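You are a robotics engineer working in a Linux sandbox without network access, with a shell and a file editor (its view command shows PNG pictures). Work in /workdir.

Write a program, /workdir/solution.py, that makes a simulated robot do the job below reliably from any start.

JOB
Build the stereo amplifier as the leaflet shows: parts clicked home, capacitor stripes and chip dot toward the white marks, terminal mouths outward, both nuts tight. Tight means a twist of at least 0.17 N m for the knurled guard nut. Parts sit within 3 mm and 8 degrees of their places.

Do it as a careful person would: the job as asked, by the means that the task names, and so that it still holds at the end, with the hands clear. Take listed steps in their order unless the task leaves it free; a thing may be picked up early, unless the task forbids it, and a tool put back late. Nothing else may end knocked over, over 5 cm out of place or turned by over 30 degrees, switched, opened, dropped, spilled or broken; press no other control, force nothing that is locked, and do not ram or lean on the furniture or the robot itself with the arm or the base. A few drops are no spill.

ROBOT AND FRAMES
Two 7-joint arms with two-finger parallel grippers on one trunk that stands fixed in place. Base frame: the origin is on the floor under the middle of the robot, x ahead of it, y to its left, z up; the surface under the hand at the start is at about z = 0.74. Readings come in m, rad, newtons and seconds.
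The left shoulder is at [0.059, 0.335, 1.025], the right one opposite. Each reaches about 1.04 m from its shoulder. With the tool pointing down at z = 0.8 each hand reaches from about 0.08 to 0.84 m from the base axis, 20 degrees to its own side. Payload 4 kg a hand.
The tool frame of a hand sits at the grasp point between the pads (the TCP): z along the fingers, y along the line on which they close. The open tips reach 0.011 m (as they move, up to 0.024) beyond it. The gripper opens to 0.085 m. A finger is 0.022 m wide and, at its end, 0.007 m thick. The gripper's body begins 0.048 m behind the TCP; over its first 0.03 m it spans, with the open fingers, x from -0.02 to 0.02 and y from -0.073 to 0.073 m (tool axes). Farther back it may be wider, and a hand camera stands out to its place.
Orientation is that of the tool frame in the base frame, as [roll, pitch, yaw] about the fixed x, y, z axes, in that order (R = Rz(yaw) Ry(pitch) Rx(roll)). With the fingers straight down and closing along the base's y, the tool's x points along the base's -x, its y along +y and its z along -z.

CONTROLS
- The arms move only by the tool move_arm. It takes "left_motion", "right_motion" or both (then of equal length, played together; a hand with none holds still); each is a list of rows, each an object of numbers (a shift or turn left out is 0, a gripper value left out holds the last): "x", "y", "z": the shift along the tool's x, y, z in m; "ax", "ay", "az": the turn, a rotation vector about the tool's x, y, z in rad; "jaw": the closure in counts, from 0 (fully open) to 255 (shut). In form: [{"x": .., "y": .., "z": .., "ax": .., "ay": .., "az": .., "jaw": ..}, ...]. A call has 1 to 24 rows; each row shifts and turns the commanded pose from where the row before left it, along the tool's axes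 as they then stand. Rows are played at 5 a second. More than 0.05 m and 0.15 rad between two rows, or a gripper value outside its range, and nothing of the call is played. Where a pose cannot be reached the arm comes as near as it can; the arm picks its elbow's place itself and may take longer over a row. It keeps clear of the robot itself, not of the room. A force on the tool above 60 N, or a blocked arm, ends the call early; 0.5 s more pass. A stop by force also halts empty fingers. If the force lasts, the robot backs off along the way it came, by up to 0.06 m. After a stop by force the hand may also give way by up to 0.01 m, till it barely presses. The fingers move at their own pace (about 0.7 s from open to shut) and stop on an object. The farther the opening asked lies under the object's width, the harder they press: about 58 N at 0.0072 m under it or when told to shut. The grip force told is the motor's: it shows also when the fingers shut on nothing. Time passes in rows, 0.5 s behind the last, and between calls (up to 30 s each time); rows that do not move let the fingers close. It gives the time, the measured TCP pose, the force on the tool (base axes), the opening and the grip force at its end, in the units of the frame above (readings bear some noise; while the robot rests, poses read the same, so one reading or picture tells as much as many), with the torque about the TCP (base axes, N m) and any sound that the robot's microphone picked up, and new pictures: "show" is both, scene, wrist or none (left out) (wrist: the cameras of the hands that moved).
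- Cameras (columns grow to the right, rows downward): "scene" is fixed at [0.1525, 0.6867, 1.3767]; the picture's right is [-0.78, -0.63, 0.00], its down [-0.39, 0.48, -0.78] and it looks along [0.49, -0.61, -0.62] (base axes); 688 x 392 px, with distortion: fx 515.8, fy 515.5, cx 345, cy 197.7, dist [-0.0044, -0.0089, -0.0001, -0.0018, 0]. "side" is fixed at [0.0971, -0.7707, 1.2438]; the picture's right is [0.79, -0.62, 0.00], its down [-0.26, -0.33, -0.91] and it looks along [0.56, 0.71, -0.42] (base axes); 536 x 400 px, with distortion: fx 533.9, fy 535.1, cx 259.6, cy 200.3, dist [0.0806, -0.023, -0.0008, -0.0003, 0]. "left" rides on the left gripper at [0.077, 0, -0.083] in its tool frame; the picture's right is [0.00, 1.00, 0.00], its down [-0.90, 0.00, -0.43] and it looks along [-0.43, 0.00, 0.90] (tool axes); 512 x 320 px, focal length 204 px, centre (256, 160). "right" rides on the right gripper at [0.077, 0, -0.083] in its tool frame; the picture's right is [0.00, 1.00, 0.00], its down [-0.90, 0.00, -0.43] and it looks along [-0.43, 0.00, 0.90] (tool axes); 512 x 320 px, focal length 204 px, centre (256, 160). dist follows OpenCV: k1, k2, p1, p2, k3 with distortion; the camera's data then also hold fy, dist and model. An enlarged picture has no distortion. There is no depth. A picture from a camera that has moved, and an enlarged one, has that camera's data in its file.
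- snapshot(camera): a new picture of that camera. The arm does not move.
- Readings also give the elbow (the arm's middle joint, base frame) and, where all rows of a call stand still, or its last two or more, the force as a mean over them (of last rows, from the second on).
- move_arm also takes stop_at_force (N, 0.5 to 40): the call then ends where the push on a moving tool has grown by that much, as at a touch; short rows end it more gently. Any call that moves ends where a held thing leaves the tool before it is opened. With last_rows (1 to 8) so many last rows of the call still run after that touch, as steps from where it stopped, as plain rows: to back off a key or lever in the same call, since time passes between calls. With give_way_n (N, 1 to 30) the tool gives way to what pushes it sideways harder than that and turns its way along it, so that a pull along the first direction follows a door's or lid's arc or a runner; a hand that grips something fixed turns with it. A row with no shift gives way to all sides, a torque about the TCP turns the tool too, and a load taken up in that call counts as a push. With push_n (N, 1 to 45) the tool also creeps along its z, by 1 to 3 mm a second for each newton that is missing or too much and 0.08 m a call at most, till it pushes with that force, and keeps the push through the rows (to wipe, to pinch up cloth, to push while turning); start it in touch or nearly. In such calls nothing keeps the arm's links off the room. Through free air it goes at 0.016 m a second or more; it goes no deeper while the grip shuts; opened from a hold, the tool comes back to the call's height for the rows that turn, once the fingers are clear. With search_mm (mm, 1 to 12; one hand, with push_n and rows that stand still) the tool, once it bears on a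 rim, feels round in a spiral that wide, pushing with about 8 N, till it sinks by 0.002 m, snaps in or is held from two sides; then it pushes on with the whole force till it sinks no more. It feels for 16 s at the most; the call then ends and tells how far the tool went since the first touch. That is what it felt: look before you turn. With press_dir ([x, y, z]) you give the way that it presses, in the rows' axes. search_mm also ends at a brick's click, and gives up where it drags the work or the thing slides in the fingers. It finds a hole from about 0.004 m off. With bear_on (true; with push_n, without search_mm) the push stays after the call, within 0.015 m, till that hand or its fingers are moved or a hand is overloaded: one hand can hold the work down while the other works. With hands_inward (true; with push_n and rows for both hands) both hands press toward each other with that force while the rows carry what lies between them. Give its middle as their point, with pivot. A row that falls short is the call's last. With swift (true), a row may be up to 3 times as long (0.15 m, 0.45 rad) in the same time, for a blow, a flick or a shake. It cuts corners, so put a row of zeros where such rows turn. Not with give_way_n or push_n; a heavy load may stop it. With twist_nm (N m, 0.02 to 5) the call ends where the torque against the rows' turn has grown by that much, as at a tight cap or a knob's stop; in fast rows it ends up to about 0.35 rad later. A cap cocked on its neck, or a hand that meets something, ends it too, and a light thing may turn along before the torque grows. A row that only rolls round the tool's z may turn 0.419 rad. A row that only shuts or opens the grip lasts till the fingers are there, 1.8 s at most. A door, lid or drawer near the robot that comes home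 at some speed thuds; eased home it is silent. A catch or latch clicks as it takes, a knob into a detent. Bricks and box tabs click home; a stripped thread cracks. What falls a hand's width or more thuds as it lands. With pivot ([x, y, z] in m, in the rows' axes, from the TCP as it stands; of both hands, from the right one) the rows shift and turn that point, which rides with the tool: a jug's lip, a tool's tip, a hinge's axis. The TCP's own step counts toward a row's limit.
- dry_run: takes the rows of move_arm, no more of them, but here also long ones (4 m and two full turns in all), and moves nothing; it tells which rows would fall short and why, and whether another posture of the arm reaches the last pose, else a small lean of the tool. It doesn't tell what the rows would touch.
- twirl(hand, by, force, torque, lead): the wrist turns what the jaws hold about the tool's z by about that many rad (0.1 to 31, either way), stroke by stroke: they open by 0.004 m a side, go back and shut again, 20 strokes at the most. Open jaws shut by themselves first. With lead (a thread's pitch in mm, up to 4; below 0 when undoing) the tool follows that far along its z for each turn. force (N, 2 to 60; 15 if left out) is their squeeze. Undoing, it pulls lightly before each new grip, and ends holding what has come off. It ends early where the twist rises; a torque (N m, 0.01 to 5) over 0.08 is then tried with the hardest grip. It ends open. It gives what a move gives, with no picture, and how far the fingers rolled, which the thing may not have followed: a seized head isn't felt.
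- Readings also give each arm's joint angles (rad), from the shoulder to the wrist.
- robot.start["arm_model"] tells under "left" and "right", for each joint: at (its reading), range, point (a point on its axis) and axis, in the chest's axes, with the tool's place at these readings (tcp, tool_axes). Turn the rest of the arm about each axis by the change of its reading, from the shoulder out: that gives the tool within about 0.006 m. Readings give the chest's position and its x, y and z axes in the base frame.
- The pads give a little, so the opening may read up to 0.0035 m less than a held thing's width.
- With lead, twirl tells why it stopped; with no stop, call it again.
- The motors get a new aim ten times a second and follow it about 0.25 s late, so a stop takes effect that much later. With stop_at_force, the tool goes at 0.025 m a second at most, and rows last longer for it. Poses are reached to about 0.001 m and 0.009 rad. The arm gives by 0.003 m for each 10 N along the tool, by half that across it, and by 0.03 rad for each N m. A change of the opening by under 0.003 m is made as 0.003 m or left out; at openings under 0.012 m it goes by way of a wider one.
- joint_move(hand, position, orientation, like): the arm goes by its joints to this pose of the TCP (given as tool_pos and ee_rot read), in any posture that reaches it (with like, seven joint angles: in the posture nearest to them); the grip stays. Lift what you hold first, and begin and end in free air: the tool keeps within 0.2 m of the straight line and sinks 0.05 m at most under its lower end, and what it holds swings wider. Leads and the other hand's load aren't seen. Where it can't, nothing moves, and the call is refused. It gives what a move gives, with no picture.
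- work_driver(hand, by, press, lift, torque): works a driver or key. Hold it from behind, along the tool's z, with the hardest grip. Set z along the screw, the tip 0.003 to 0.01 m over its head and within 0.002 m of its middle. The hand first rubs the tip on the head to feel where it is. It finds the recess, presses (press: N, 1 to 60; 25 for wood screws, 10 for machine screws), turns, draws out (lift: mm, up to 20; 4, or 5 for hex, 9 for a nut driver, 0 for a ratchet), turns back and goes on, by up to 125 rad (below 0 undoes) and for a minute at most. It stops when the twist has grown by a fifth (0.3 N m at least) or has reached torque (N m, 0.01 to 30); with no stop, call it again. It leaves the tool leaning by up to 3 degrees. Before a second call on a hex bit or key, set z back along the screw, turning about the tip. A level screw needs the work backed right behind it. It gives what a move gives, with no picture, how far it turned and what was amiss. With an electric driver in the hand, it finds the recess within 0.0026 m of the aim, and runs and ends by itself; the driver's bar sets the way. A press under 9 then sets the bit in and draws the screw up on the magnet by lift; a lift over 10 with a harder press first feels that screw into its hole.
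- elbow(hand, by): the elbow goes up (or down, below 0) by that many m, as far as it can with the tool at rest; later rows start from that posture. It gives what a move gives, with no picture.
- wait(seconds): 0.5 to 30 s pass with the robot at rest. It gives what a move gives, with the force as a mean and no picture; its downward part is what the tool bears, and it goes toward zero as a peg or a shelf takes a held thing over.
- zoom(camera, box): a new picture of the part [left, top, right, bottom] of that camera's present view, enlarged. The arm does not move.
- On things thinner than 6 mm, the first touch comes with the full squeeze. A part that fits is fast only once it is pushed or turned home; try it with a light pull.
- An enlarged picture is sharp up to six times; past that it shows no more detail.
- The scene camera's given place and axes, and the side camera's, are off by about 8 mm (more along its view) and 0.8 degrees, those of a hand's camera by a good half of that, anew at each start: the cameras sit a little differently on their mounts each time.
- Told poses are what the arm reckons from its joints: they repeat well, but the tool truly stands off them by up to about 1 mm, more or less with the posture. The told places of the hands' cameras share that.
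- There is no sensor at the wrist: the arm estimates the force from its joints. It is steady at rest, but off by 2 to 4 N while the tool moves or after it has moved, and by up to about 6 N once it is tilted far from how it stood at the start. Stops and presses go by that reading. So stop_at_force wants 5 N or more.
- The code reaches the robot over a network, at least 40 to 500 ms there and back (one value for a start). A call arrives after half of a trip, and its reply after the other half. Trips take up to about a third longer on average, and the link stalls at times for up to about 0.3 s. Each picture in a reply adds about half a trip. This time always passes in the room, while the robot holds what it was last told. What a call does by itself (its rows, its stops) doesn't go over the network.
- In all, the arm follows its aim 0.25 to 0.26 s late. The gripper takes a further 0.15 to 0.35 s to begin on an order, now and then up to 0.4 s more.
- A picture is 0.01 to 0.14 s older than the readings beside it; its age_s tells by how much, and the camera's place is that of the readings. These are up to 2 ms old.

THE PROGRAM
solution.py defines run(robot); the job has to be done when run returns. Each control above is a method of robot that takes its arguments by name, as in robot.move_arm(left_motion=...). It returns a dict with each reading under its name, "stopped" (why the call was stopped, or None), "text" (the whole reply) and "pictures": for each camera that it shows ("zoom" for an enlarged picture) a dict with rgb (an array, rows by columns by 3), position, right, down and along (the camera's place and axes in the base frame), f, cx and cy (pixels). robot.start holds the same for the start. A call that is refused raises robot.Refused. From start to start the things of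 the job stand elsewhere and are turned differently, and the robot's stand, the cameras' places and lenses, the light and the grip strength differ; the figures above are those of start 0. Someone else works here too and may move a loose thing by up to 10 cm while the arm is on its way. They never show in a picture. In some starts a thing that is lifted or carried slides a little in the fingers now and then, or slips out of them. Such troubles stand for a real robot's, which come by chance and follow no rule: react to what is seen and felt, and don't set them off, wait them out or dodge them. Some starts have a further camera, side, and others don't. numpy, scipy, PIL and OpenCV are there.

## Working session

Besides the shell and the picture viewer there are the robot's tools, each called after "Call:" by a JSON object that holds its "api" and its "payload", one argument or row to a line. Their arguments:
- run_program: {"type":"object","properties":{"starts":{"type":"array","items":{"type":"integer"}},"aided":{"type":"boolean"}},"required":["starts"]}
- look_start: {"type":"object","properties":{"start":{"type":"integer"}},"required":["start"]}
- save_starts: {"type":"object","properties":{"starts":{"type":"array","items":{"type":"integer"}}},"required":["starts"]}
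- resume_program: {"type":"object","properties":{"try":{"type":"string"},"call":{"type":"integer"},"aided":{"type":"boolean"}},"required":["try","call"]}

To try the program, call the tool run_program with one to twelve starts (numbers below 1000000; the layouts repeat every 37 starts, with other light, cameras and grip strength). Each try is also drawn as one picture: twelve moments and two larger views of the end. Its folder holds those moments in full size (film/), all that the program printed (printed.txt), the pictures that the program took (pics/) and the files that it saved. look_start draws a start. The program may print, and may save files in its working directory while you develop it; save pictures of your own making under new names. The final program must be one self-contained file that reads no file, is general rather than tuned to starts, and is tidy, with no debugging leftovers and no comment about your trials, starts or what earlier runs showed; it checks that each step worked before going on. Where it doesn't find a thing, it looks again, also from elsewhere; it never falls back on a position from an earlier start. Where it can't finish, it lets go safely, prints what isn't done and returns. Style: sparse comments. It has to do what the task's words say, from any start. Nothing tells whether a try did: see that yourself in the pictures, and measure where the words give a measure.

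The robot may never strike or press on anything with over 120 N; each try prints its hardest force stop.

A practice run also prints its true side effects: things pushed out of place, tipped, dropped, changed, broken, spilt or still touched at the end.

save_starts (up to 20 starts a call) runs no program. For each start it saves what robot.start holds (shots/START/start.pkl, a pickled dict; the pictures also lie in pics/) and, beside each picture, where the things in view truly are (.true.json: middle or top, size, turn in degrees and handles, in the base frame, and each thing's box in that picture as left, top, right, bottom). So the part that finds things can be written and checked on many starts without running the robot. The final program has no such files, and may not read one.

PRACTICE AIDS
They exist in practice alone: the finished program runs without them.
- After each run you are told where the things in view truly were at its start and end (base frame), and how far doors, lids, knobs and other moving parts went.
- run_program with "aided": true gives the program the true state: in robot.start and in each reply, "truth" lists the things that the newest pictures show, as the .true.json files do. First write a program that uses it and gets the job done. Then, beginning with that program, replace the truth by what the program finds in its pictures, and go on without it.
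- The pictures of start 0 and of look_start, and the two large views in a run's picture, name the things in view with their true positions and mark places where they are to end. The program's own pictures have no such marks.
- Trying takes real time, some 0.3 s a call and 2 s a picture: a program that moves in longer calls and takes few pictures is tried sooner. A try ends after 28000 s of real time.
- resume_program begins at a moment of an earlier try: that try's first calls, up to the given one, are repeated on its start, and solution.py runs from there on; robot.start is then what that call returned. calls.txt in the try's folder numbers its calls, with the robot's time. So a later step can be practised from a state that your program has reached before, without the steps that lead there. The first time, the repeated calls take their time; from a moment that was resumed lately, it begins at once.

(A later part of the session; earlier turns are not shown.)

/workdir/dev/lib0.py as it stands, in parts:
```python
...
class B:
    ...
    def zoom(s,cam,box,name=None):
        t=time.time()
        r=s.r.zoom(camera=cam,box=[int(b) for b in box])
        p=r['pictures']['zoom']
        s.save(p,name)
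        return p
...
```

View /tmp/a.png

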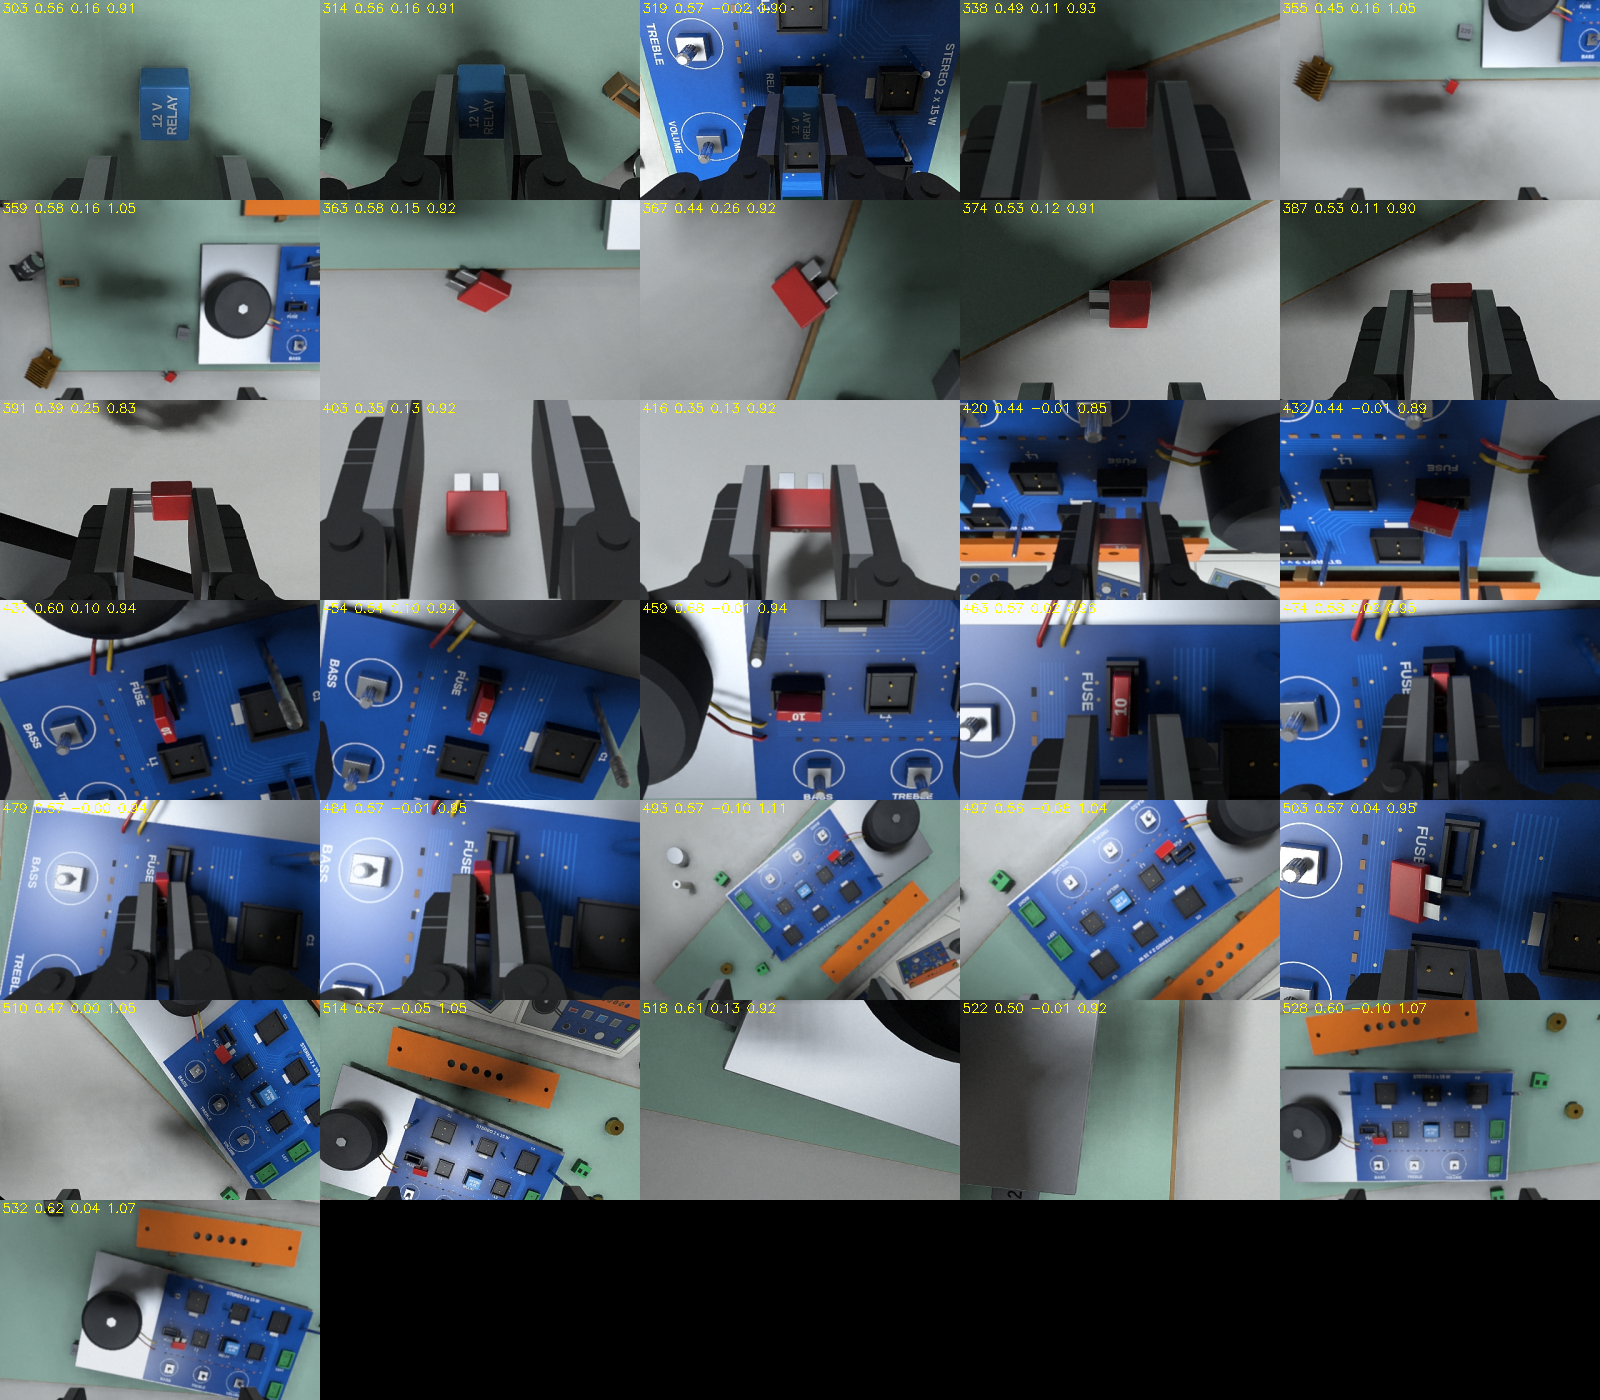

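```bash
cd /workdir; cat src/j_assembly.py
```

```text
# ---------------------------------------------------------------- taking a part and putting it in

# Works a leaning part off the rim of its holder.
WIGGLE = [heading(k * np.pi / 4) * min(k / 2, 3.2, 23 - k) * MM for k in range(24)]


def shifts_in_hand(kind, closing, ray):
    """How a held part may have moved: which way, how many mm, by how many degrees, with what play, and how unlikely."""
    if ray is None:
        yield -EZ, 0, 0, (0.12, 0.25, 0.15), 0
    else:
        yield from ((ray, far, 0, (0.25, 0.25, 0.6), 0.011 * abs(far)) for far in (0, -2, 2))
    for far in (2, 4, 6.5, 9):
        yield -EZ, far, 0, (0.25, 0.25, 1.5), 0.06 + 0.004 * far
    for far, swing in itertools.product((0, 3), (-8, 8, -17, 17)):
        yield -EZ, far, swing, (0.15, 0.25, 0.3 + 0.4 * far), 0.06 + 0.004 * (far + abs(swing))
    for aside, far, swing in itertools.product((-45, -20, 20, 45), (3, 5.5, 8, 10.5), (0, -12, 12) if kind.folds else [0]):
        yield turn(closing * aside * DEG) @ -EZ, far, swing, (0.8, 0.25, 1.2), 0.17
    for aside, far in itertools.product((-115, -90, -68, 68, 90, 115, 180), (3, 5.5, 8, 10.5)):
        yield turn(closing * aside * DEG) @ -EZ, far, 0, (0.9, 0.25, 1.2), 0.24


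class Errand:
    """One move of one part by one hand. held is the part's pose in the tool's frame, board the board's as the hand saw it."""

    def __init__(self, shop, thing, move):
        self.shop, self.thing, self.move = shop, thing, move
        self.arm, self.kind, self.held = move.arm, thing.kind, inverse(move.hold)
        self.opening, self.window = move.width + SLACK, min(0.075 + 2.2 * thing.kind.shape.radius, 0.4)
        self.taken, self.carrying, self.snaps, self.board = False, False, 0, shop.board

    def middle(self):
        return apply(self.arm.tool @ self.held, self.kind.shape.middle)

    def clicked(self):
        """Whether the part was heard to snap in, and not to pop out again."""
        return self.shop.snaps() > self.snaps

    def sight(self, pose):
        """The part's pose as the hand above it sees it, and the way from it to the camera."""
        kind, spot = self.kind, self.thing.spot
        self.arm.rest()
        view, screens, best = self.arm.photo(spot, self.window), self.shop.screens(spot, self.thing), None
        for shift in [0 * EZ] + [4 * MM * heading(a * DEG) for a in range(0, 360, 60)]:
            prior = held_loosely(shifted(pose, shift), np.eye(3), (3, 3, 0.25), (0.3, 0.3, 4))
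            seen = rated([view], kind, prior[0], (3, 2, 1, 0.6, 0.5), prior, screens)
            best = seen if best is None or seen.merit > best.merit else best
            if convincing(best) and best.support > 0.78:
                break
        view.held, view.name = pose, kind.name
        log('sight', keep(view, 'sight'), best.support, best.merit, (best.pose[:3, 3] - pose[:3, 3]) * 1e3, gap(pose, best.pose)[3:] / DEG)
        if best.support < (0.62 if best.merit > 5 else 0.8):
            raise Gone(f"the {kind.name} isn't where it was")
        if marks_elsewhere(view, kind, best.pose, screens):
            raise Gone(f"the {kind.name} seems to lie another way round")
        return kind.twin_near(best.pose, pose), view.pose[:3, 3] - spot

    def reach_round(self, pose, ray):
        """Lowers the fingers beside the part. Where they come near the ground, they feel for it and so correct the pose."""
        arm, move = self.arm, self.move
        fingers = apply(move.start @ move.hold, hand_points(round(self.opening / MM))[0])
        room, grasp = self.shop.relief([self.thing]).room(fingers, 0), pose @ move.hold
        depth = room + 2.5 * MM if room < 3 * MM else 0
        arm.settle(lifted(grasp, 0.03), 0.8 * MM)
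        if arm.feel_down(grasp[2, 3] - depth, 7) > depth + 3 * MM:
            raise Blocked(f"the fingers met something beside the {self.kind.name}")
        log('down', room * 1e3, (arm.tool[:3, 3] - grasp[:3, 3]) * 1e3, arm.force)
        if depth:
            arm.follow([lifted(arm.aim, grasp[2, 3] - depth - arm.aim[2, 3])] * 2)
            ground = arm.tool[2, 3] - grasp[2, 3] + room
            log('ground', ground * 1e3, arm.force)
            if ground > -1.5 * MM:
                return shifted(pose, ray / ray[2] * ground)
        return pose

    def close(self):
        arm, width = self.arm, self.move.width
        arm.grip(width - 9 * MM)
        log('grip', arm.opening * 1e3, width * 1e3, arm.force, arm.reply[arm.hand + '_grasp_force'])
        if not -3.6 * MM < arm.opening - width < 1.6 * MM:
            raise Gone(f"the fingers didn't close on the {self.kind.name} as they should")

    def pick(self):
        shop, arm, move, middle = self.shop, self.arm, self.move, self.kind.shape.middle
        shop.take_turn(arm)
        pose = lifted(move.start, 0.4 * self.thing.error)
        arm.travel(lifted(pose @ move.hold, 0.05), shop.relief(), opening=self.opening, onward=0.053)
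        pose, ray = self.sight(pose)
        pose = self.reach_round(pose, ray)
        arm.settle(pose @ move.hold, 0.5 * MM)
        self.held = shifted(self.held, (apply(inverse(arm.tool) @ pose, middle) - apply(self.held, middle)) * [1, 0, 1])
        self.close()
        arm.holding, self.taken, self.carrying = arm.opening, True, True
        arm.rise(0.045)
        arm.rest()
        self.see_hold(arm.photo(self.middle(), self.window), ray)

    def see_hold(self, view, ray=None):
        """Measures how the part sits between the pads, where it may have slid or swung; tells whether that is sure.

        Just after the pick it may also be off along the ray on which it was sighted, or have rolled between the pads.
        """
        kind, pose, closing = self.kind, view.tool @ self.held, view.tool[:3, 1]
        middle, fits = apply(pose, kind.shape.middle), []
        screens = self.shop.screens(middle, self.thing)
        loose = [1, 1, 1, 1, 1, 0.08 if ray is not None and kind is CAPACITOR else 1]
        for way, far, swing, play, doubt in shifts_in_hand(kind, closing, ray):
            way, Q = unit(way - closing * (way @ closing)), turn(closing * swing * DEG)
            start = frame(Q, middle - Q @ middle + way * far * MM) @ pose
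            _, stiff = held_loosely(start, np.c_[np.cross(closing, way), closing, way], play, (0.3, 2 if swing else 0.4, 0.3))
            seen = fit([view], kind.shape, start, (2, 1.2, 0.8, 0.5), (start, stiff * np.outer(loose, loose)), screens)
            fits.append((seen.support - doubt, doubt, seen.pose))
            if fits[0][0] > 0.8:
                break
        support, doubt, best = max(fits, key=lambda f: f[0])
        new = inverse(view.tool) @ kind.twin_near(best, pose)
        view.held, view.name = self.held, kind.name
        log('hand', keep(view, 'hand'), fits[0][0], max(f[0] for f in fits), int(np.argmax([f[0] for f in fits])), (apply(new, kind.shape.middle) - apply(self.held, kind.shape.middle)) * 1e3, (self.held[:3, :3] @ gap(self.held, new)[3:] / DEG)[1], self.arm.opening * 1e3)
        self.held = new
        return support > 0.27 and doubt < 0.2

    def carry(self, pose, height):
        """Brings the part so high over a pose."""
        shape = self.kind.shape
        load = apply(self.held, np.vstack([shape.hull[::3], shape.edge[::8]]))
        self.arm.travel(lifted(pose, height) @ inverse(self.held), self.shop.relief([self.thing]), load, onward=height + 0.004)
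        self.arm.rest()

    def let_go(self, pose):
        self.arm.grip(self.opening)
        self.thing.see(self.kind, pose)
        self.carrying = False
        self.arm.rise(0.05)

    def put_down(self, pose):
        arm = self.arm
        self.carry(pose, 0.03)
        self.see_hold(arm.photo(self.middle(), self.window))
        goal = pose @ inverse(self.held)
        arm.follow(line(arm.aim, lifted(goal, 0.025)))
        height = arm.feel_down(goal[2, 3] - 4 * MM) - 4 * MM
        log('put', (arm.tool[:3, 3] - goal[:3, 3]) * 1e3, arm.force)
        if height > 6 * MM and pose is not self.move.start:
            raise Blocked(f"something lies where the {self.kind.name} was to be put down")
        self.let_go(arm.tool @ self.held)

    def see_board(self, view, screens):
        """The board's pose as this view has it, with the arm's error in that posture."""
        board, best = self.shop.board, None
        ring = [view.pose[:3, :3] @ heading(a * DEG) for a in range(0, 360, 60)]
        for shift in [0 * EZ] + [way * far * MM for far in (2.5, 5) for way in ring]:
            start = shifted(board, shift)
            seen = fit([view], BOARD, start, (2.5, 1.5, 0.8, 0.5), (start, stiffness(MM, 0.1 * DEG)), screens[2:])
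            best = seen if best is None or seen.support > best.support + 0.01 else best
            if best.support > 0.72:
                break
        point = view.onto_level(view.size / 2, 0)  #D
        log('board', best.support, len(best.matches[0][0].points), (apply(best.pose @ inverse(board), point) - point) * 1e3, gap(board, best.pose)[3:] / DEG, np.linalg.norm(shift) * 1e3)
        if best.support < 0.44:
            raise Shifted("the board isn't where it was")
        return best.pose

    def line_up(self, seat, rim):
        """Brings the part over its seat; gives the tool's pose for when it is home."""
        self.carry(self.shop.board @ seat, rim + 0.009)
        middle = self.middle()
        view = self.arm.photo(middle - EZ * (rim / 2 + 0.008), self.window + 0.04 + rim)
        if not self.see_hold(view):
            raise Gone(f"the {self.kind.name} has moved too far between the fingers")
        pose, screens = view.tool @ self.held, self.shop.screens(middle, self.thing)
        if marks_elsewhere(view, self.kind, pose, screens):
            raise Gone(f"the {self.kind.name} seems to be held another way round")
        self.board = self.see_board(view, screens + [(self.kind.shape, pose)])
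        return self.board @ seat @ inverse(self.held)

    def insert(self, place):
        """Sets the part into its place as far as the fingers' hold can push it; gives how high it then stood."""
        arm, kind = self.arm, self.kind
        seat = kind.twin_near(place, inverse(self.shop.board) @ self.move.end)
        rim = kind.rim - place[2, 3]
        entered = rim - max(1.2 * MM, rim / 4)
        for attempt, twist in enumerate(np.array([0, 0.9, -0.9]) * MM / kind.shape.radius):
            goal, strayed = self.line_up(seat @ frame(spin(twist)), rim), False
            arm.settle(lifted(goal, rim + 2.5 * MM))
            height = arm.feel_down(goal[2, 3] - 4 * MM) - 4 * MM
            log('touch', (arm.tool[:3, 3] - goal[:3, 3]) * 1e3, 'rim', rim * 1e3, arm.force)
            sunk = height < entered
            if height > (entered if kind.push or kind is NUT else 2.5 * MM) and not self.clicked():
                found = "two sides" in arm.push(10, search_mm=3)["text"]
                arm.ease_off()
                height = arm.feel_down(goal[2, 3] - 4 * MM) - 4 * MM
                aside = np.linalg.norm((arm.tool - goal)[:2, 3])
                strayed = aside > 5 * MM
                self.shop.jolted |= strayed
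                lodged = (found or attempt == 2) and not strayed and height < rim + MM < 6 * MM
                sunk = lodged or height < entered and aside < 8 * MM
                log('searched', sunk, (arm.tool[:3, 3] - goal[:3, 3]) * 1e3)
            if kind.push and (sunk or not strayed) and not self.clicked():
                arm.push(min(kind.push, 14))
                if kind.push > 14 and not self.clicked():
                    arm.push(kind.push)
                arm.ease_off()
            log('pushed', self.clicked(), (arm.tool[:3, 3] - goal[:3, 3]) * 1e3)
            if (sunk and (kind is not NUT or height > 0.5 * MM and self.screw(seat, attempt == 2))) or self.clicked():
                self.let_go(self.shop.board @ seat)
                return height
            arm.rise(goal[2, 3] + rim + 0.009 - arm.tool[2, 3])
        raise Trouble(f"the {kind.name} doesn't go in")

    def face_post(self, seat):
        """Lets go of the nut on its post; gives the place for the TCP from which the pads cover it squarely."""
        shop, arm = self.shop, self.arm
        middle, board = self.middle(), self.board
        screens = shop.screens(middle, self.thing) + [(NUT.shape, arm.tool @ self.held)]
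        arm.grip(self.opening + 4 * MM)
        arm.rest()
        with contextlib.suppress(Shifted):
            board = self.see_board(arm.photo(middle - EZ * 0.02, self.window + 0.06), screens)
        self.thing.see(NUT, board @ lifted(seat, 4 * MM))
        return apply(board @ seat, EZ * (5.5 * MM + tip_depth(self.move.width)))

    def screw(self, seat, for_good):
        """Turns the nut down till it is tight. One that jams early or doesn't take is undone, to be set on anew."""
        arm, spot, turned = self.arm, self.face_post(seat), 0.0
        log('face', (spot - arm.tool[:3, 3]) * 1e3)
        for _ in range(6):
            if arm.opening < self.opening:
                arm.grip(self.opening + 2 * MM)
            arm.settle(frame(spin(lean_and_yaw(arm.aim[:3, :3])[1]) @ DOWN, spot), 0.5 * MM)
            if not turned:
                self.close()
                self.held = inverse(arm.tool) @ self.thing.pose
                arm.push(6)
            turned += arm.twirl(25, SNUG)
            if "torque" in (arm.reply["stopped"] or ""):
                break
        else:
            turned = 0.0
        if turned > 32:
            arm.twirl(0.35, TIGHT, 60)
            return True
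        if for_good:
            self.shop.doubts.append("a nut didn't come tight")
            return True
        for _ in range(6):
            if arm.twirl(-25, TIGHT) == 0 or arm.opening < self.move.width + 2 * MM:
                break
        if abs(arm.opening - self.move.width) > 3.6 * MM:
            raise Gone("the nut didn't come off in the hand")
        arm.holding = arm.opening
        return False

    def inspect(self, place):
        """Looks whether the part stands in its place, from a second side if in doubt; gives how high it stands."""
        shop, kind, seat = self.shop, self.kind, self.shop.board @ place
        spot, window, views = apply(seat, kind.shape.middle), self.window + 0.04, []
        while len(views) < 2:
            if views or shop.active.opening < 5 * MM:
                views.append(shop.look_closely(spot, views, window))
            else:
                shop.active.rest()
                views.append(shop.active.photo(spot, window))
            views[-1].correct(shop.board @ inverse(self.see_board(views[-1], shop.screens(spot))))
            seen = guess_in_place(views, kind, seat, shop.screens(spot, self.thing))
            aside, tilt = np.linalg.norm((seen.pose - seat)[:2, 3]), np.linalg.norm(gap(seat, seen.pose)[3:])
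            straight = aside < 1.5 * MM + 0.004 * tilt and tilt < kind.wobble
            views[-1].held, views[-1].name = seen.pose, kind.name
            log('seated', keep(views[-1], 'seated'), seen.support, seen.merit, (seen.pose - seat)[:3, 3] * 1e3, gap(seat, seen.pose)[3:] / DEG, straight)
            if straight and seen.support > 0.68:
                break
        if seen.support < (0.42 if straight else 0.55):
            raise Gone(f"the {kind.name} isn't to be seen in its place")
        if not straight:
            self.thing.see(kind, seen.pose)
            raise Trouble(f"the {kind.name} sits askew")
        return (seen.pose - seat)[2, 3]

    def press_home(self, place):
        """Presses on the part's top with shut fingers; tells whether it is home."""
        kind = self.kind
        arm, pose = self.shop.poise(apply(self.shop.board @ place, EZ * kind.shape.high[2]), self.thing)
        arm.feel_down(pose[2, 3] - 3 * MM)
        log('press', arm.hand, (arm.tool[:3, 3] - pose[:3, 3]) * 1e3)
        for force in (20, 33) if kind.push else (10,):
            if not self.clicked():
                arm.push(force)
        if kind is FUSE and not self.clicked() and arm.tool[2, 3] > pose[2, 3] + 2.5 * MM:
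            arm.push(28, WIGGLE + np.linspace(0 * EZ, arm.force * [1, 1, 0] * 0.4 * MM, len(WIGGLE)))
        if kind.push and not self.clicked():
            arm.push(45)
        if kind.push and not self.clicked():
            arm.play([lifted(arm.aim, -k * MM) for k in (1, 2, 3, 4, 4, 4)])
            log('  extra', arm.force, extra(arm.reply))
        arm.ease_off()
        height = arm.tool[2, 3] - pose[2, 3]
        log('pressed', self.clicked(), (arm.tool[:3, 3] - pose[:3, 3]) * 1e3)
        arm.rise(0.04)
        return self.clicked() if kind.push else height < 2.5 * MM

    def build_in(self, place):
        """Tells whether the part is home."""
        self.snaps = self.shop.snaps()
        height = self.insert(place)
        if self.clicked() or self.kind is NUT:
            return True
        self.inspect(place)
        if self.kind is SLEEVE or not self.kind.push and height < 2.5 * MM or self.press_home(place):
            return True
        height = self.inspect(place)
        self.thing.see(self.kind, lifted(self.shop.board @ place, height))
        return False


# ---------------------------------------------------------------- the whole job

def persist(step, *arguments):
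    for _ in range(2):
        with contextlib.suppress(Trouble):
            return step(*arguments)
        log('TROUBLE in', step.__name__)
    return step(*arguments)


class Assembly(Workshop):

    def __init__(self, robot):
        super().__init__(robot)
        self.errand = self.thing = None
        self.shunned, self.doubts, self.failed_picks = [], [], 0

    def snaps(self):
        return sum(arm.snaps for arm in self.arms)

    def poise(self, top, thing, shift=0 * EZ):
        """Brings shut fingers over the top of a part; gives the arm and the pose in which they touch it."""
        arms = sorted(self.arms, key=lambda arm: arm is not self.active)
        for arm, pose in itertools.islice(pressing_poses(arms, top, self.relief([thing]), shift), 0, 24, 4):
            self.take_turn(arm)
            with contextlib.suppress(OutOfReach):
                arm.travel(shifted(pose, 0.03 * EZ + shift / 2), self.relief(), opening=SHUT, onward=0.035)
                arm.settle(lifted(pose, 0.012), 0.6 * MM)
                return arm, pose
        raise OutOfReach(f"the fingers can't get at the {thing.kind.name}")

    def draw_out(self, thing, place):
        """Draws a part that can't be picked up into the open, under the finger tips."""
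        kind, relief = thing.kind, self.relief([thing])
        top = np.r_[thing.spot[:2], apply(thing.pose, kind.shape.hull)[:, 2].max()]
        shifts = ways_out(kind, thing.true_pose, relief)[:16]
        helpful = (s for s in shifts if plan(self.arms, kind, shifted(thing.true_pose, s), place, relief, self.shunned)[0])
        for shift in itertools.chain(helpful, shifts):
            with contextlib.suppress(OutOfReach):
                log('DRAG', thing.kind.name, thing.spot * 1e3, shift * 1e3)
                arm, pose = self.poise(top, thing, shift)
                arm.feel_down(pose[2, 3] - 8 * MM)
                arm.push(6, np.linspace(0 * EZ, shift, 20))
                arm.ease_off()
                raise Gone(f"the {kind.name} has been drawn out")
        raise Gone(f"the fingers can't get at the {kind.name}")

    def next_move(self, kind, place):
        """Plans an errand for a loose part of the kind; tells whether it ends in the place.

        A part whose marks haven't been seen is first stood up on the bench.
        """
        if self.jolted:
            self.find_board_again()
        self.gather([kind], SLANTS)
        things = sorted(self.loose([kind]), key=lambda thing: np.linalg.norm(thing.spot - self.active.tool[:3, 3]))
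        if not things:
            raise Stuck(f"no {kind.name} is to be found")
        for self.thing in things:
            if self.failed_picks > 3:
                break
            goal, relief = self.board @ place, self.relief([self.thing])
            if not self.thing.marks_seen:
                goal = resting(kind, np.eye(3), next(free_spots(self.arms, relief, self.thing.spot), self.thing.spot))
            move, last = plan(self.arms, kind, self.thing.true_pose, goal, relief, self.shunned)
            if move:
                log('== PLAN', kind.name, move.arm.hand, *(round(float(np.sign(T[2, 0]) * angle(T[:3, 2], -EZ) / DEG)) for T in (move.start @ move.hold, move.end @ move.hold)), float(move.cost), last, self.thing.spot * 1e3, move.end[:3, 3] * 1e3)
                self.errand = Errand(self, self.thing, move)
                return last and self.thing.marks_seen
        self.draw_out(self.thing, self.board @ place)

    def recover(self, trouble):
        """Frees the hand, and looks again at what the trouble has put in doubt."""
        arm, errand, thing = self.active, self.errand, self.thing
        dropped = errand and errand.carrying and not arm.holding
        near = thing.spot if thing and isinstance(trouble, Gone) and not dropped else arm.tool[:3, 3]
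        self.failed_picks = self.failed_picks + 1 if errand and not errand.taken else 0
        if errand and (arm.holding or not errand.taken):
            self.shunned.append((errand.arm, (errand.move.end if errand.taken else errand.move.start) @ errand.move.hold))
        if arm.tool[2, 3] < 0.12:
            if not arm.holding:
                arm.grip(max(arm.opening, errand.opening if errand else 0))
            with contextlib.suppress(OutOfReach):
                arm.rise(0.04)
        if arm.holding:
            errand.put_down(errand.move.start)
        lost = [thing] if isinstance(trouble, Gone) or dropped else []
        if isinstance(trouble, Blocked):
            lost += [t for t in self.loose() if np.linalg.norm((t.spot - near)[:2]) < 0.12]
        self.things = [t for t in self.things if t.kind and t not in lost]
        self.errand = self.thing = None
        if isinstance(trouble, (Shifted, Blocked)):
            self.find_board_again()
        self.gather([t.kind for t in lost if t], SLANTS[:2], near)
        for t in lost:
            if t and t.kind in self.missing():
                self.look_again(t)

    def build_in(self, kind, place):
        """Works at one part till it is home."""
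        trouble, unheard = None, 0
        for _ in range(26):
            try:
                if trouble:
                    self.recover(trouble)
                trouble = self.errand = self.thing = None
                last = self.next_move(kind, place)
                self.errand.pick()
                if not last:
                    self.errand.put_down(self.errand.move.end)
                    if not self.thing.marks_seen:
                        raise Gone(f"the marks of the {kind.name} haven't been seen")
                    continue
                home = self.errand.build_in(place)
                unheard += not home
                if home or unheard > 3:
                    self.doubts += [f"the {kind.name} may not be fully home"] * (not home)
                    self.thing.place, self.shunned, self.failed_picks = place, [], 0
                    return
            except Trouble as error:
                log('TROUBLE', type(error).__name__, error, self.active.tool[:3, 3] * 1e3)
                trouble = error
        raise Stuck(f"the {kind.name} couldn't be put in: {trouble}")

    def prepare(self):
        views = self.find_board()
        for arm, view in zip(self.arms, views):
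            persist(self.calibrate, arm)
            view.told = arm.agreed @ view.told
            arm.placed(view)
        persist(self.find_leaflet, views)
        persist(self.note_bare_chassis)
        persist(self.gather, KIT, SLANTS[:2])

    def clear_off(self):
        """Sets down what a hand still holds, and takes both hands away."""
        for arm in self.arms:
            with contextlib.suppress(Trouble):
                if arm.holding:
                    arm.feel_down(TABLE)
                    arm.grip(arm.opening + SLACK)
                if arm.tool[2, 3] < 0.12:
                    arm.rise(0.05)
            with contextlib.suppress(Trouble):
                self.park(arm)


def run(robot):
    assembly = Assembly(robot)
    steps = [(kind, place) for kind in KIT for place in kind.places]
    try:
        assembly.prepare()
        while steps:
            assembly.build_in(*steps[0])
            steps.pop(0)
        if assembly.snaps() < sum(len(kind.places) for kind in KIT if kind.push):
            assembly.doubts.append("not every part was heard to click home and stay")
    except (Stuck, Trouble, robot.Refused) as reason:
        print(f"Stopped: {reason}. Not put in:", ", ".join(kind.name for kind, _ in steps))
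    for doubt in assembly.doubts:
        print("Not done for sure:", doubt)
    assembly.clear_off()
```

```bash
cd /workdir; python3 - <<'E'
import cv2,numpy as np,glob
ims=[]
for s in [123,124,125,126,127,128,129,131,132,133,134]:
    im=cv2.imread(f'runs/037_start{s}/film.png'); 
    f=sorted(glob.glob(f'runs/037_start{s}/pics/*zoom.png'),key=lambda f:int(f.split('/')[-1].split('_')[0]))[-1]
    a=cv2.resize(cv2.imread(f),(400,250),interpolation=cv2.INTER_AREA); cv2.putText(a,str(s),(2,14),0,0.5,(0,255,255),1); ims.append(a)
ims.append(0*ims[0])
cv2.imwrite('/tmp/b.png',np.vstack([np.hstack(ims[i:i+4]) for i in range(0,12,4)]))
E
```

```text
(no output)
```

View /tmp/b.png

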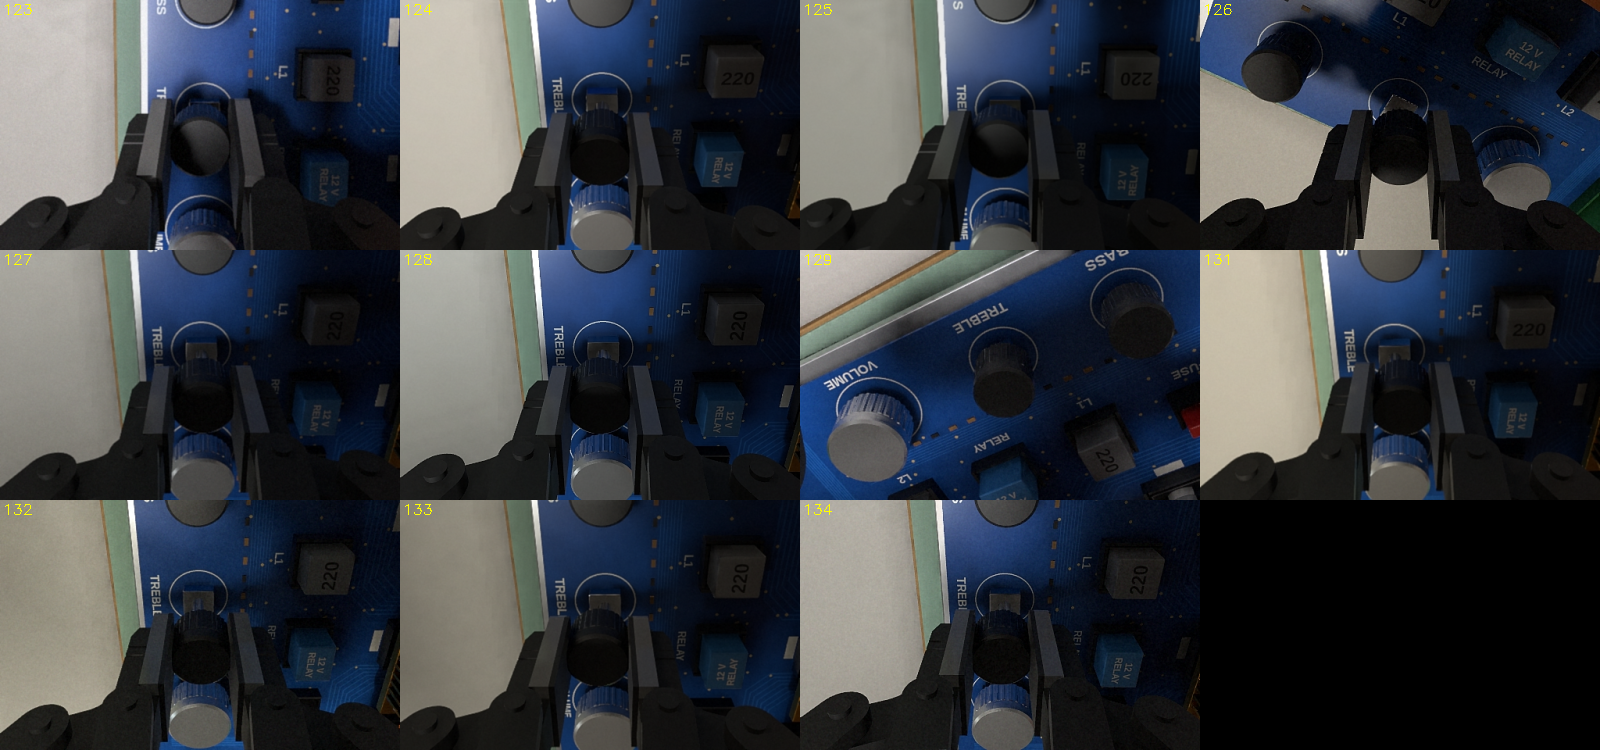

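```bash
cd /workdir; cat src/e_arm.py
```

```text
# ---------------------------------------------------------------- the arms

SNUG, TIGHT = 0.26, 0.45  # N m, with a margin for the error of the arm's estimate


class Trouble(Exception):
    """A step didn't work out; the caller looks again and tries anew."""


class OutOfReach(Trouble):
    pass


class Gone(Trouble):
    """A part isn't where it was."""


class Blocked(Trouble):
    """The hand met something that it didn't know of."""


class Shifted(Trouble):
    """The board isn't where it was."""


class Stuck(Exception):
    """The job can't be finished."""


def lean_and_yaw(R):
    lean = turn_onto(-EZ, R[:, 2])
    flat = lean.T @ R @ DOWN
    return turn_vector(lean), np.arctan2(flat[1, 0], flat[0, 0])


def wrapped(a):
    return (a + np.pi) % (2 * np.pi) - np.pi


def between(A, B, share, yaw_change):
    (lean0, yaw0), (lean1, _) = lean_and_yaw(A[:3, :3]), lean_and_yaw(B[:3, :3])
    R = turn(lean0 + (lean1 - lean0) * share) @ spin(yaw0 + yaw_change * share) @ DOWN
    return frame(R, A[:3, 3] + (B[:3, 3] - A[:3, 3]) * share)


def line(A, B, yaw_change=None, pace=1.0):
    """Poses from A to B, near enough to each other to be played as rows."""
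    (lean0, yaw0), (lean1, yaw1) = lean_and_yaw(A[:3, :3]), lean_and_yaw(B[:3, :3])
    change = wrapped(yaw1 - yaw0) if yaw_change is None else yaw_change
    turning = abs(change) + np.linalg.norm(lean1 - lean0)
    count = int(max(np.linalg.norm(B[:3, 3] - A[:3, 3]) / 0.04, turning / 0.14) / pace) + 1
    return [between(A, B, share, change) for share in np.arange(1, count + 1) / count]


class Arm:
    """One arm, with its poses in the frame on which both arms agree."""
    UPPER, FORE, WRIST, SWIVEL = 0.421, 0.314, 0.3095, 0.2
    EASY = -0.45, 0.35, -0.8, 1.6, 0.25, 1.35

    def __init__(self, robot, hand):
        self.robot, self.hand = robot, hand
        self.side = 1 if hand == "left" else -1
        start = robot.start
        self.shoulder = np.array(start["chest position"]) + np.array(start["arm_model"][hand]["point"][1])
        self.agreed, self.mount = np.eye(4), np.eye(4)
        self.holding, self.snaps = 0.0, 0
        self.note(start)
        self.aim = self.tool
        self.camera = inverse(self.tool) @ View(start["pictures"][hand]).told
        lens = start["pictures"][hand]
        self.f, self.centre = lens["f"], np.array([lens["cx"], lens["cy"]])
        self.size = np.array(lens["rgb"].shape[1::-1])

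    def note(self, reply):
        hand = self.hand
        self.reply = reply
        told = frame(Rotation.from_euler("xyz", reply[hand + "_ee_rot"]).as_matrix(), reply[hand + "_tool_pos"])
        self.tool = self.agreed @ told
        self.opening = reply[hand + "_gripper_width"]
        self.joints = np.array(reply[hand + "_joint angles"])
        self.elbow = np.array(reply[hand + "_elbow"])
        self.force = np.array(reply.get(hand + "_mean force", reply[hand + "_force"]))
        heard = " ".join(re.findall("heard:.*", reply.get("text", "")))
        self.snaps += heard.count("snap") + heard.count("click") - heard.count("pop")
        if 'heard' in reply.get('text', ''): log('HEARD', self.hand, extra(reply))
        if self.holding and ("left the tool" in (reply["stopped"] or "") or self.opening < self.holding - 4 * MM):
            log('SLIP', self.hand, self.tool[:3, 3] * 1e3, self.opening * 1e3, self.holding * 1e3, extra(reply))
            self.holding, self.aim = 0.0, self.tool
            raise Gone("the part slipped out")
        return reply

    def order(self, control, **arguments):
        try:
            return self.note(getattr(self.robot, control)(**arguments))
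        except self.robot.Refused as refusal:
            raise OutOfReach(str(refusal))

    def agree(self, correction):
        self.agreed, self.shoulder = correction @ self.agreed, apply(correction, self.shoulder)
        self.tool, self.aim = correction @ self.tool, correction @ self.aim

    def elbow_circle(self, wrist):
        span = wrist - self.shoulder
        distance = np.linalg.norm(span, axis=-1)
        u = span / distance[..., None]
        up = unit(EZ - u * u[..., 2:])
        cos = np.clip((self.UPPER ** 2 + distance ** 2 - self.FORE ** 2) / (2 * self.UPPER * distance), -1, 1)
        return distance, u * cos[..., None], up, self.side * np.cross(up, u), np.sqrt(1 - cos ** 2)[..., None]

    def swivel(self):
        _, _, up, out, _ = self.elbow_circle(self.tool[:3, 3] - self.WRIST * self.tool[:3, 2])
        upper = apply(self.agreed, self.elbow) - self.shoulder
        return np.arctan2(upper @ out, upper @ up)

    def posture(self, T, swivel=SWIVEL):
        """Stretch, wrist bend, wrist roll and forearm heading for tool poses, from a plain model of the arm."""
        y, z = T[..., :3, 1], T[..., :3, 2]
        wrist = T[..., :3, 3] - self.WRIST * z
        distance, forward, up, out, sin = self.elbow_circle(wrist)
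        fore = unit(wrist - self.shoulder - self.UPPER * (forward + sin * (np.cos(swivel) * up + np.sin(swivel) * out)))
        hinge = unit(np.cross(fore, z))
        roll = wrapped(np.pi + self.side * np.arctan2((np.cross(hinge, y) * z).sum(-1), (hinge * y).sum(-1)))
        return distance, np.arccos(np.clip((fore * z).sum(-1), -1, 1)), roll

    def strain(self, T):
        """0 for a pose that is easy to take, 1 and more for one that is likely out of reach."""
        distance, bend, roll = self.posture(T)
        wrist = T[..., :3, 3] - self.WRIST * T[..., :3, 2]
        return np.max([0 * distance, (distance - 0.67) / 0.058, (0.40 - distance) / 0.08, (bend - 1.7) / 0.27,
                       (0.5 - bend) / 0.25, (np.abs(roll) - 2.5) / 0.42, (0.2 - wrist[..., 0] + self.shoulder[0]) / 0.08,
                       np.minimum(wrist[..., 2] - SHELF + 0.02, wrist[..., 0] + 0.08) / 0.02], 0)

    def twist(self):
        """How far the arm is from its easy posture; above 1 it is cramped, or its wrist is bent the other way."""
        return max(abs(self.swivel() - self.SWIVEL) / 0.8, np.abs(self.joints[[0, 2, 4]]).max() / 2.2, 2 * (self.joints[5] < 0))

    def rows(self, poses):
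        steps = [gap(before, pose) for before, pose in zip([self.aim, *poses], poses)]
        return [dict(zip(("x", "y", "z", "ax", "ay", "az"), map(float, step))) for step in steps]

    def reaches(self, poses):
        """Whether the arm can follow the poses from where it is."""
        poses = poses[::-1][::(len(poses) - 1) // 24 + 1][::-1]
        try:
            return "fall short" not in self.robot.dry_run(**{self.hand + "_motion": self.rows(poses)})["text"]
        except self.robot.Refused:
            return False

    def play(self, poses, opening=None, **options):
        """Follows the poses; gives the last reply, early if a call was stopped."""
        for first in range(0, len(poses), 24):
            part = poses[first:first + 24]
            rows = self.rows(part)
            if opening is not None and first == 0:
                rows[0]["jaw"] = round(np.interp(opening, [0, 0.0088, 0.0285, 0.0525, 0.085], [255, 230, 170, 100, 0]))
            reply = self.order("move_arm", **{self.hand + "_motion": rows}, **options)
            self.aim = part[-1]
            if reply["stopped"] or "out of reach" in reply["text"]:
                self.aim = self.tool
                break
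        return reply

    def follow(self, poses, opening=None):
        reply = self.play(poses, opening)
        miss = gap(poses[-1], self.tool)
        if reply["stopped"] or np.linalg.norm(miss[:3]) > 0.01 or np.linalg.norm(miss[3:]) > 0.08:
            log('FOLLOW', miss * 1e3, self.force, self.joints, extra(reply))
            self.play(line(self.aim, self.tool))
            self.aim = self.tool
            failure = OutOfReach if "out of reach" in reply["text"] else Blocked
            raise failure(f"the {self.hand} hand didn't get where it should")

    def settle(self, goal, tolerance=0.25 * MM):
        """Goes to a pose nearby and takes up what the joints' friction leaves over."""
        self.follow(line(self.aim, goal) + [goal])
        for _ in range(3):
            miss = gap(self.tool, goal)
            if np.linalg.norm(miss[:3]) + 0.04 * np.linalg.norm(miss[3:]) < tolerance:
                break
            self.follow([nudged(goal, 0.8 * miss)] * 2)
            self.aim = goal

    def rise(self, height):
        self.follow(line(self.aim, lifted(self.aim, height), pace=0.6))
        self.aim = self.tool

    def feel_down(self, level, force=6):
        """Lowers the TCP slowly to the level; gives how far above it the hand came to bear.

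        The force reading errs in motion, so a touch has to be felt twice.
        """
        for _ in range(6):
            before = self.tool[2, 3]
            reply = self.play(line(self.aim, lifted(self.aim, level - self.aim[2, 3]), pace=0.1), stop_at_force=force)
            log('   feel', (self.tool[2, 3] - level) * 1e3, self.force, bool(reply['stopped']))
            if not reply["stopped"] or before - self.tool[2, 3] < MM:
                break
        return self.tool[2, 3] - level

    def push(self, force, shifts=(0 * EZ,) * 6, **options):
        """Pushes straight down along a way. The arm's give would skew a plain push away from the shoulder."""
        way = self.tool[:3, :3].T @ unit(0.25 * unit((self.shoulder - self.tool[:3, 3]) * [1, 1, 0]) - EZ)
        reply = self.play([shifted(self.aim, shift) for shift in shifts], push_n=force, press_dir=way.tolist(), **options)
        log('  push', force, options, self.tool[:3, 3] * 1e3, 'F', self.force, extra(reply))
        return reply

    def ease_off(self):
        self.push(2)
        self.aim = self.tool

    def grip(self, opening):
        self.holding = 0.0
        self.play([self.aim], opening)

    def twirl(self, by, torque, force=20):
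        """Turns a nut down, or off if by is below 0, till it takes the torque; gives how far the fingers rolled."""
        self.holding = 0.0
        reply = self.order("twirl", hand=self.hand, by=by, force=force, torque=torque, lead=np.copysign(0.8, by))
        self.aim = self.tool
        log('twirl', self.tool[:3, 3] * 1e3, self.force, self.opening * 1e3, extra(reply))
        rolled = re.search(r"rolled: (-?[\d.]+)", reply["text"])
        return abs(float(rolled[1])) if rolled else 0.0

    def rest(self):
        self.order("wait", seconds=0.5)

    def crossing(self, first, last, change, pull, pace=1.0):
        """A way from first to last that turns by the change, its middle pulled toward an easy pose."""
        half = between(first, last, 0.5, change)
        half[:2, 3] += pull * (self.shoulder + [0.45, -0.1 * self.side, 0] - half[:3, 3])[:2]
        half[:3, :3] = turn(-pull * lean_and_yaw(half[:3, :3])[0]) @ half[:3, :3]
        return line(first, half, change / 2, pace) + line(half, last, change / 2, pace)

    def awkwardness(self, poses):
        """How much a way would wind the wrist to its end or straighten it; either swings the elbow toward the trunk."""
        _, bend, roll = self.posture(np.array([self.aim, *poses]))
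        roll = np.unwrap(roll + np.pi * (self.joints[5] < 0))
        roll = np.abs(roll + 2 * np.pi * round((self.joints[6] - roll[0]) / (2 * np.pi)))
        unsure = roll[-1] > 3.3 or self.joints[5] < 0.3 and len(poses) > 6
        return round(np.maximum(roll - 2.8, 0).sum() + 3 * np.maximum(0.3 - bend, 0).sum() + 6 * unsure)

    def routes(self, goal, relief, opening, load, limit, long_way):
        """Ways to the goal, no more awkward than the limit: up, across at a level that clears everything, and down."""
        start = self.aim
        change = wrapped(lean_and_yaw(goal[:3, :3])[1] - lean_and_yaw(start[:3, :3])[1])
        changes = [change] + [change - np.copysign(2 * np.pi, change)] * int(long_way and self.joints[5] > 0.3)
        ways = itertools.product(changes, (0, 0.5, 1))
        ways = {way: self.awkwardness(self.crossing(start, goal, *way)) for way in ways}
        for way in sorted((way for way in ways if ways[way] <= limit), key=ways.get):
            for level in min(start[2, 3], goal[2, 3]) + np.array([0, 15, 30, 50, 75, 100, 135, 175, 220]) * MM:
                first, last = (lifted(T, max(level - T[2, 3], 0)) for T in (start, goal))
                if relief.passes(np.array([first] + self.crossing(first, last, *way, 0.35)), opening, load).all():
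                    up = line(start, first) + [first] if level > start[2, 3] else []
                    down = [last] + line(last, goal) if level > goal[2, 3] else []
                    yield up + self.crossing(first, last, *way) + down
                    break

    def go(self, goal, relief, load=NOTHING, opening=None, onward=0.0, limit=np.inf, long_way=True):
        """Takes a way to the goal from whose end the hand can sink onward, if there is one."""
        self.aim = self.tool
        for route in self.routes(goal, relief, max(self.opening, opening or 0), load, limit, long_way):
            if self.reaches(route + [lifted(goal, -onward)]):
                log('    go', self.hand, len(route), self.awkwardness(route), bool(self.holding), self.joints, self.swivel())
                self.follow(route, opening)
                log('    went', self.joints, self.swivel())
                return True
        return False

    def travel(self, goal, relief, load=NOTHING, opening=None, onward=0.0):
        """Goes to the goal through free air."""
        self.tuck_elbow()
        if opening is not None and not relief.passes(lifted(goal, 0.1), self.opening):
            self.grip(opening)
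        if (self.holding or self.twist() < 1) and self.go(goal, relief, load, opening, onward, limit=5):
            return
        if self.twist() > 0.5:
            self.unwind(relief, load)
        if not self.go(goal, relief, load, opening, onward):
            raise OutOfReach(f"the {self.hand} hand finds no way")

    def withdraw(self, offset, relief, load=NOTHING):
        """Goes to a spot before the shoulder, turned in any way that suits the arm."""
        lean, yaw = lean_and_yaw(self.aim[:3, :3])
        spot = self.shoulder + np.array(offset) * [1, self.side, 1]
        limits = (3, np.inf) if self.joints[5] > 0.3 else (np.inf,)
        for limit, kept, change in itertools.product(limits, (0, 1), (0, 0.9, -0.9, 1.8, -1.8, 2.7, -2.7)):
            goal = frame(turn(kept * lean) @ spin(yaw + change) @ DOWN, spot)
            easy = self.joints[5] < 0 or abs(self.posture(goal)[2]) < 2.5
            if easy and self.go(goal, relief, load, limit=limit, long_way=False):
                return
        raise OutOfReach(f"the {self.hand} hand finds no way back")

    def unwind(self, relief, load=NOTHING):
        """Brings the joints back to their easy posture, high over the table's near side."""
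        log('UNWIND', self.hand, self.joints, self.swivel())
        self.withdraw((0.36, -0.03, 0.02), relief, load)
        goal = frame(spin(self.side * 1.5) @ DOWN, self.tool[:3, 3])
        told, easy = inverse(self.agreed) @ goal, np.r_[self.EASY, self.posture(goal)[2]]
        flipped = wrapped(easy * [1, 1, 1, 1, 1, -1, 1] + [0, 0, 0, 0, np.pi, 0, np.pi])
        for like in (easy, flipped, easy):
            with contextlib.suppress(OutOfReach):
                self.order("joint_move", hand=self.hand, position=told[:3, 3].tolist(), like=like.tolist(),
                           orientation=Rotation.from_matrix(told[:3, :3]).as_euler("xyz").tolist())
                self.aim = self.tool
            log('unwound', self.joints, self.swivel(), self.twist())
            if self.twist() < 0.6:
                return

    def tuck_elbow(self):
        swivel = self.swivel()
        if swivel > 0.9:
            _, _, up, _, sin = self.elbow_circle(self.tool[:3, 3] - self.WRIST * self.tool[:3, 2])
            by = self.UPPER * sin[0] * up[2] * (np.cos(0.4) - np.cos(swivel))
            with contextlib.suppress(OutOfReach):
                self.order("elbow", hand=self.hand, by=float(by))

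    def photo(self, point=None, width=None):
        """An enlarged picture, about `width` wide at the point; the whole picture without one."""
        if point is None:
            picture = self.robot.snapshot(camera=self.hand)["pictures"][self.hand]
        else:
            local = apply(inverse(self.tool @ self.camera @ self.mount), point)
            wide = int(np.clip(self.f * width / local[2], 88, self.size[0])) // 8 * 8
            box = np.array([wide, wide * self.size[1] // self.size[0]])
            corner = np.clip(self.centre + self.f * local[:2] / local[2] - box / 2, 0, self.size - box).astype(int)
            picture = self.robot.zoom(camera=self.hand, box=[*map(int, corner), *map(int, corner + box)])["pictures"]["zoom"]
        view = View(picture, self.hand, self.opening)
        view.told = self.agreed @ view.told
        return self.placed(view)

    def placed(self, view):
        view.pose = view.told @ self.mount
        view.tool = view.told @ inverse(self.camera)
        view.screens = [(hand_screen(view.opening), view.tool)]
        return view
```

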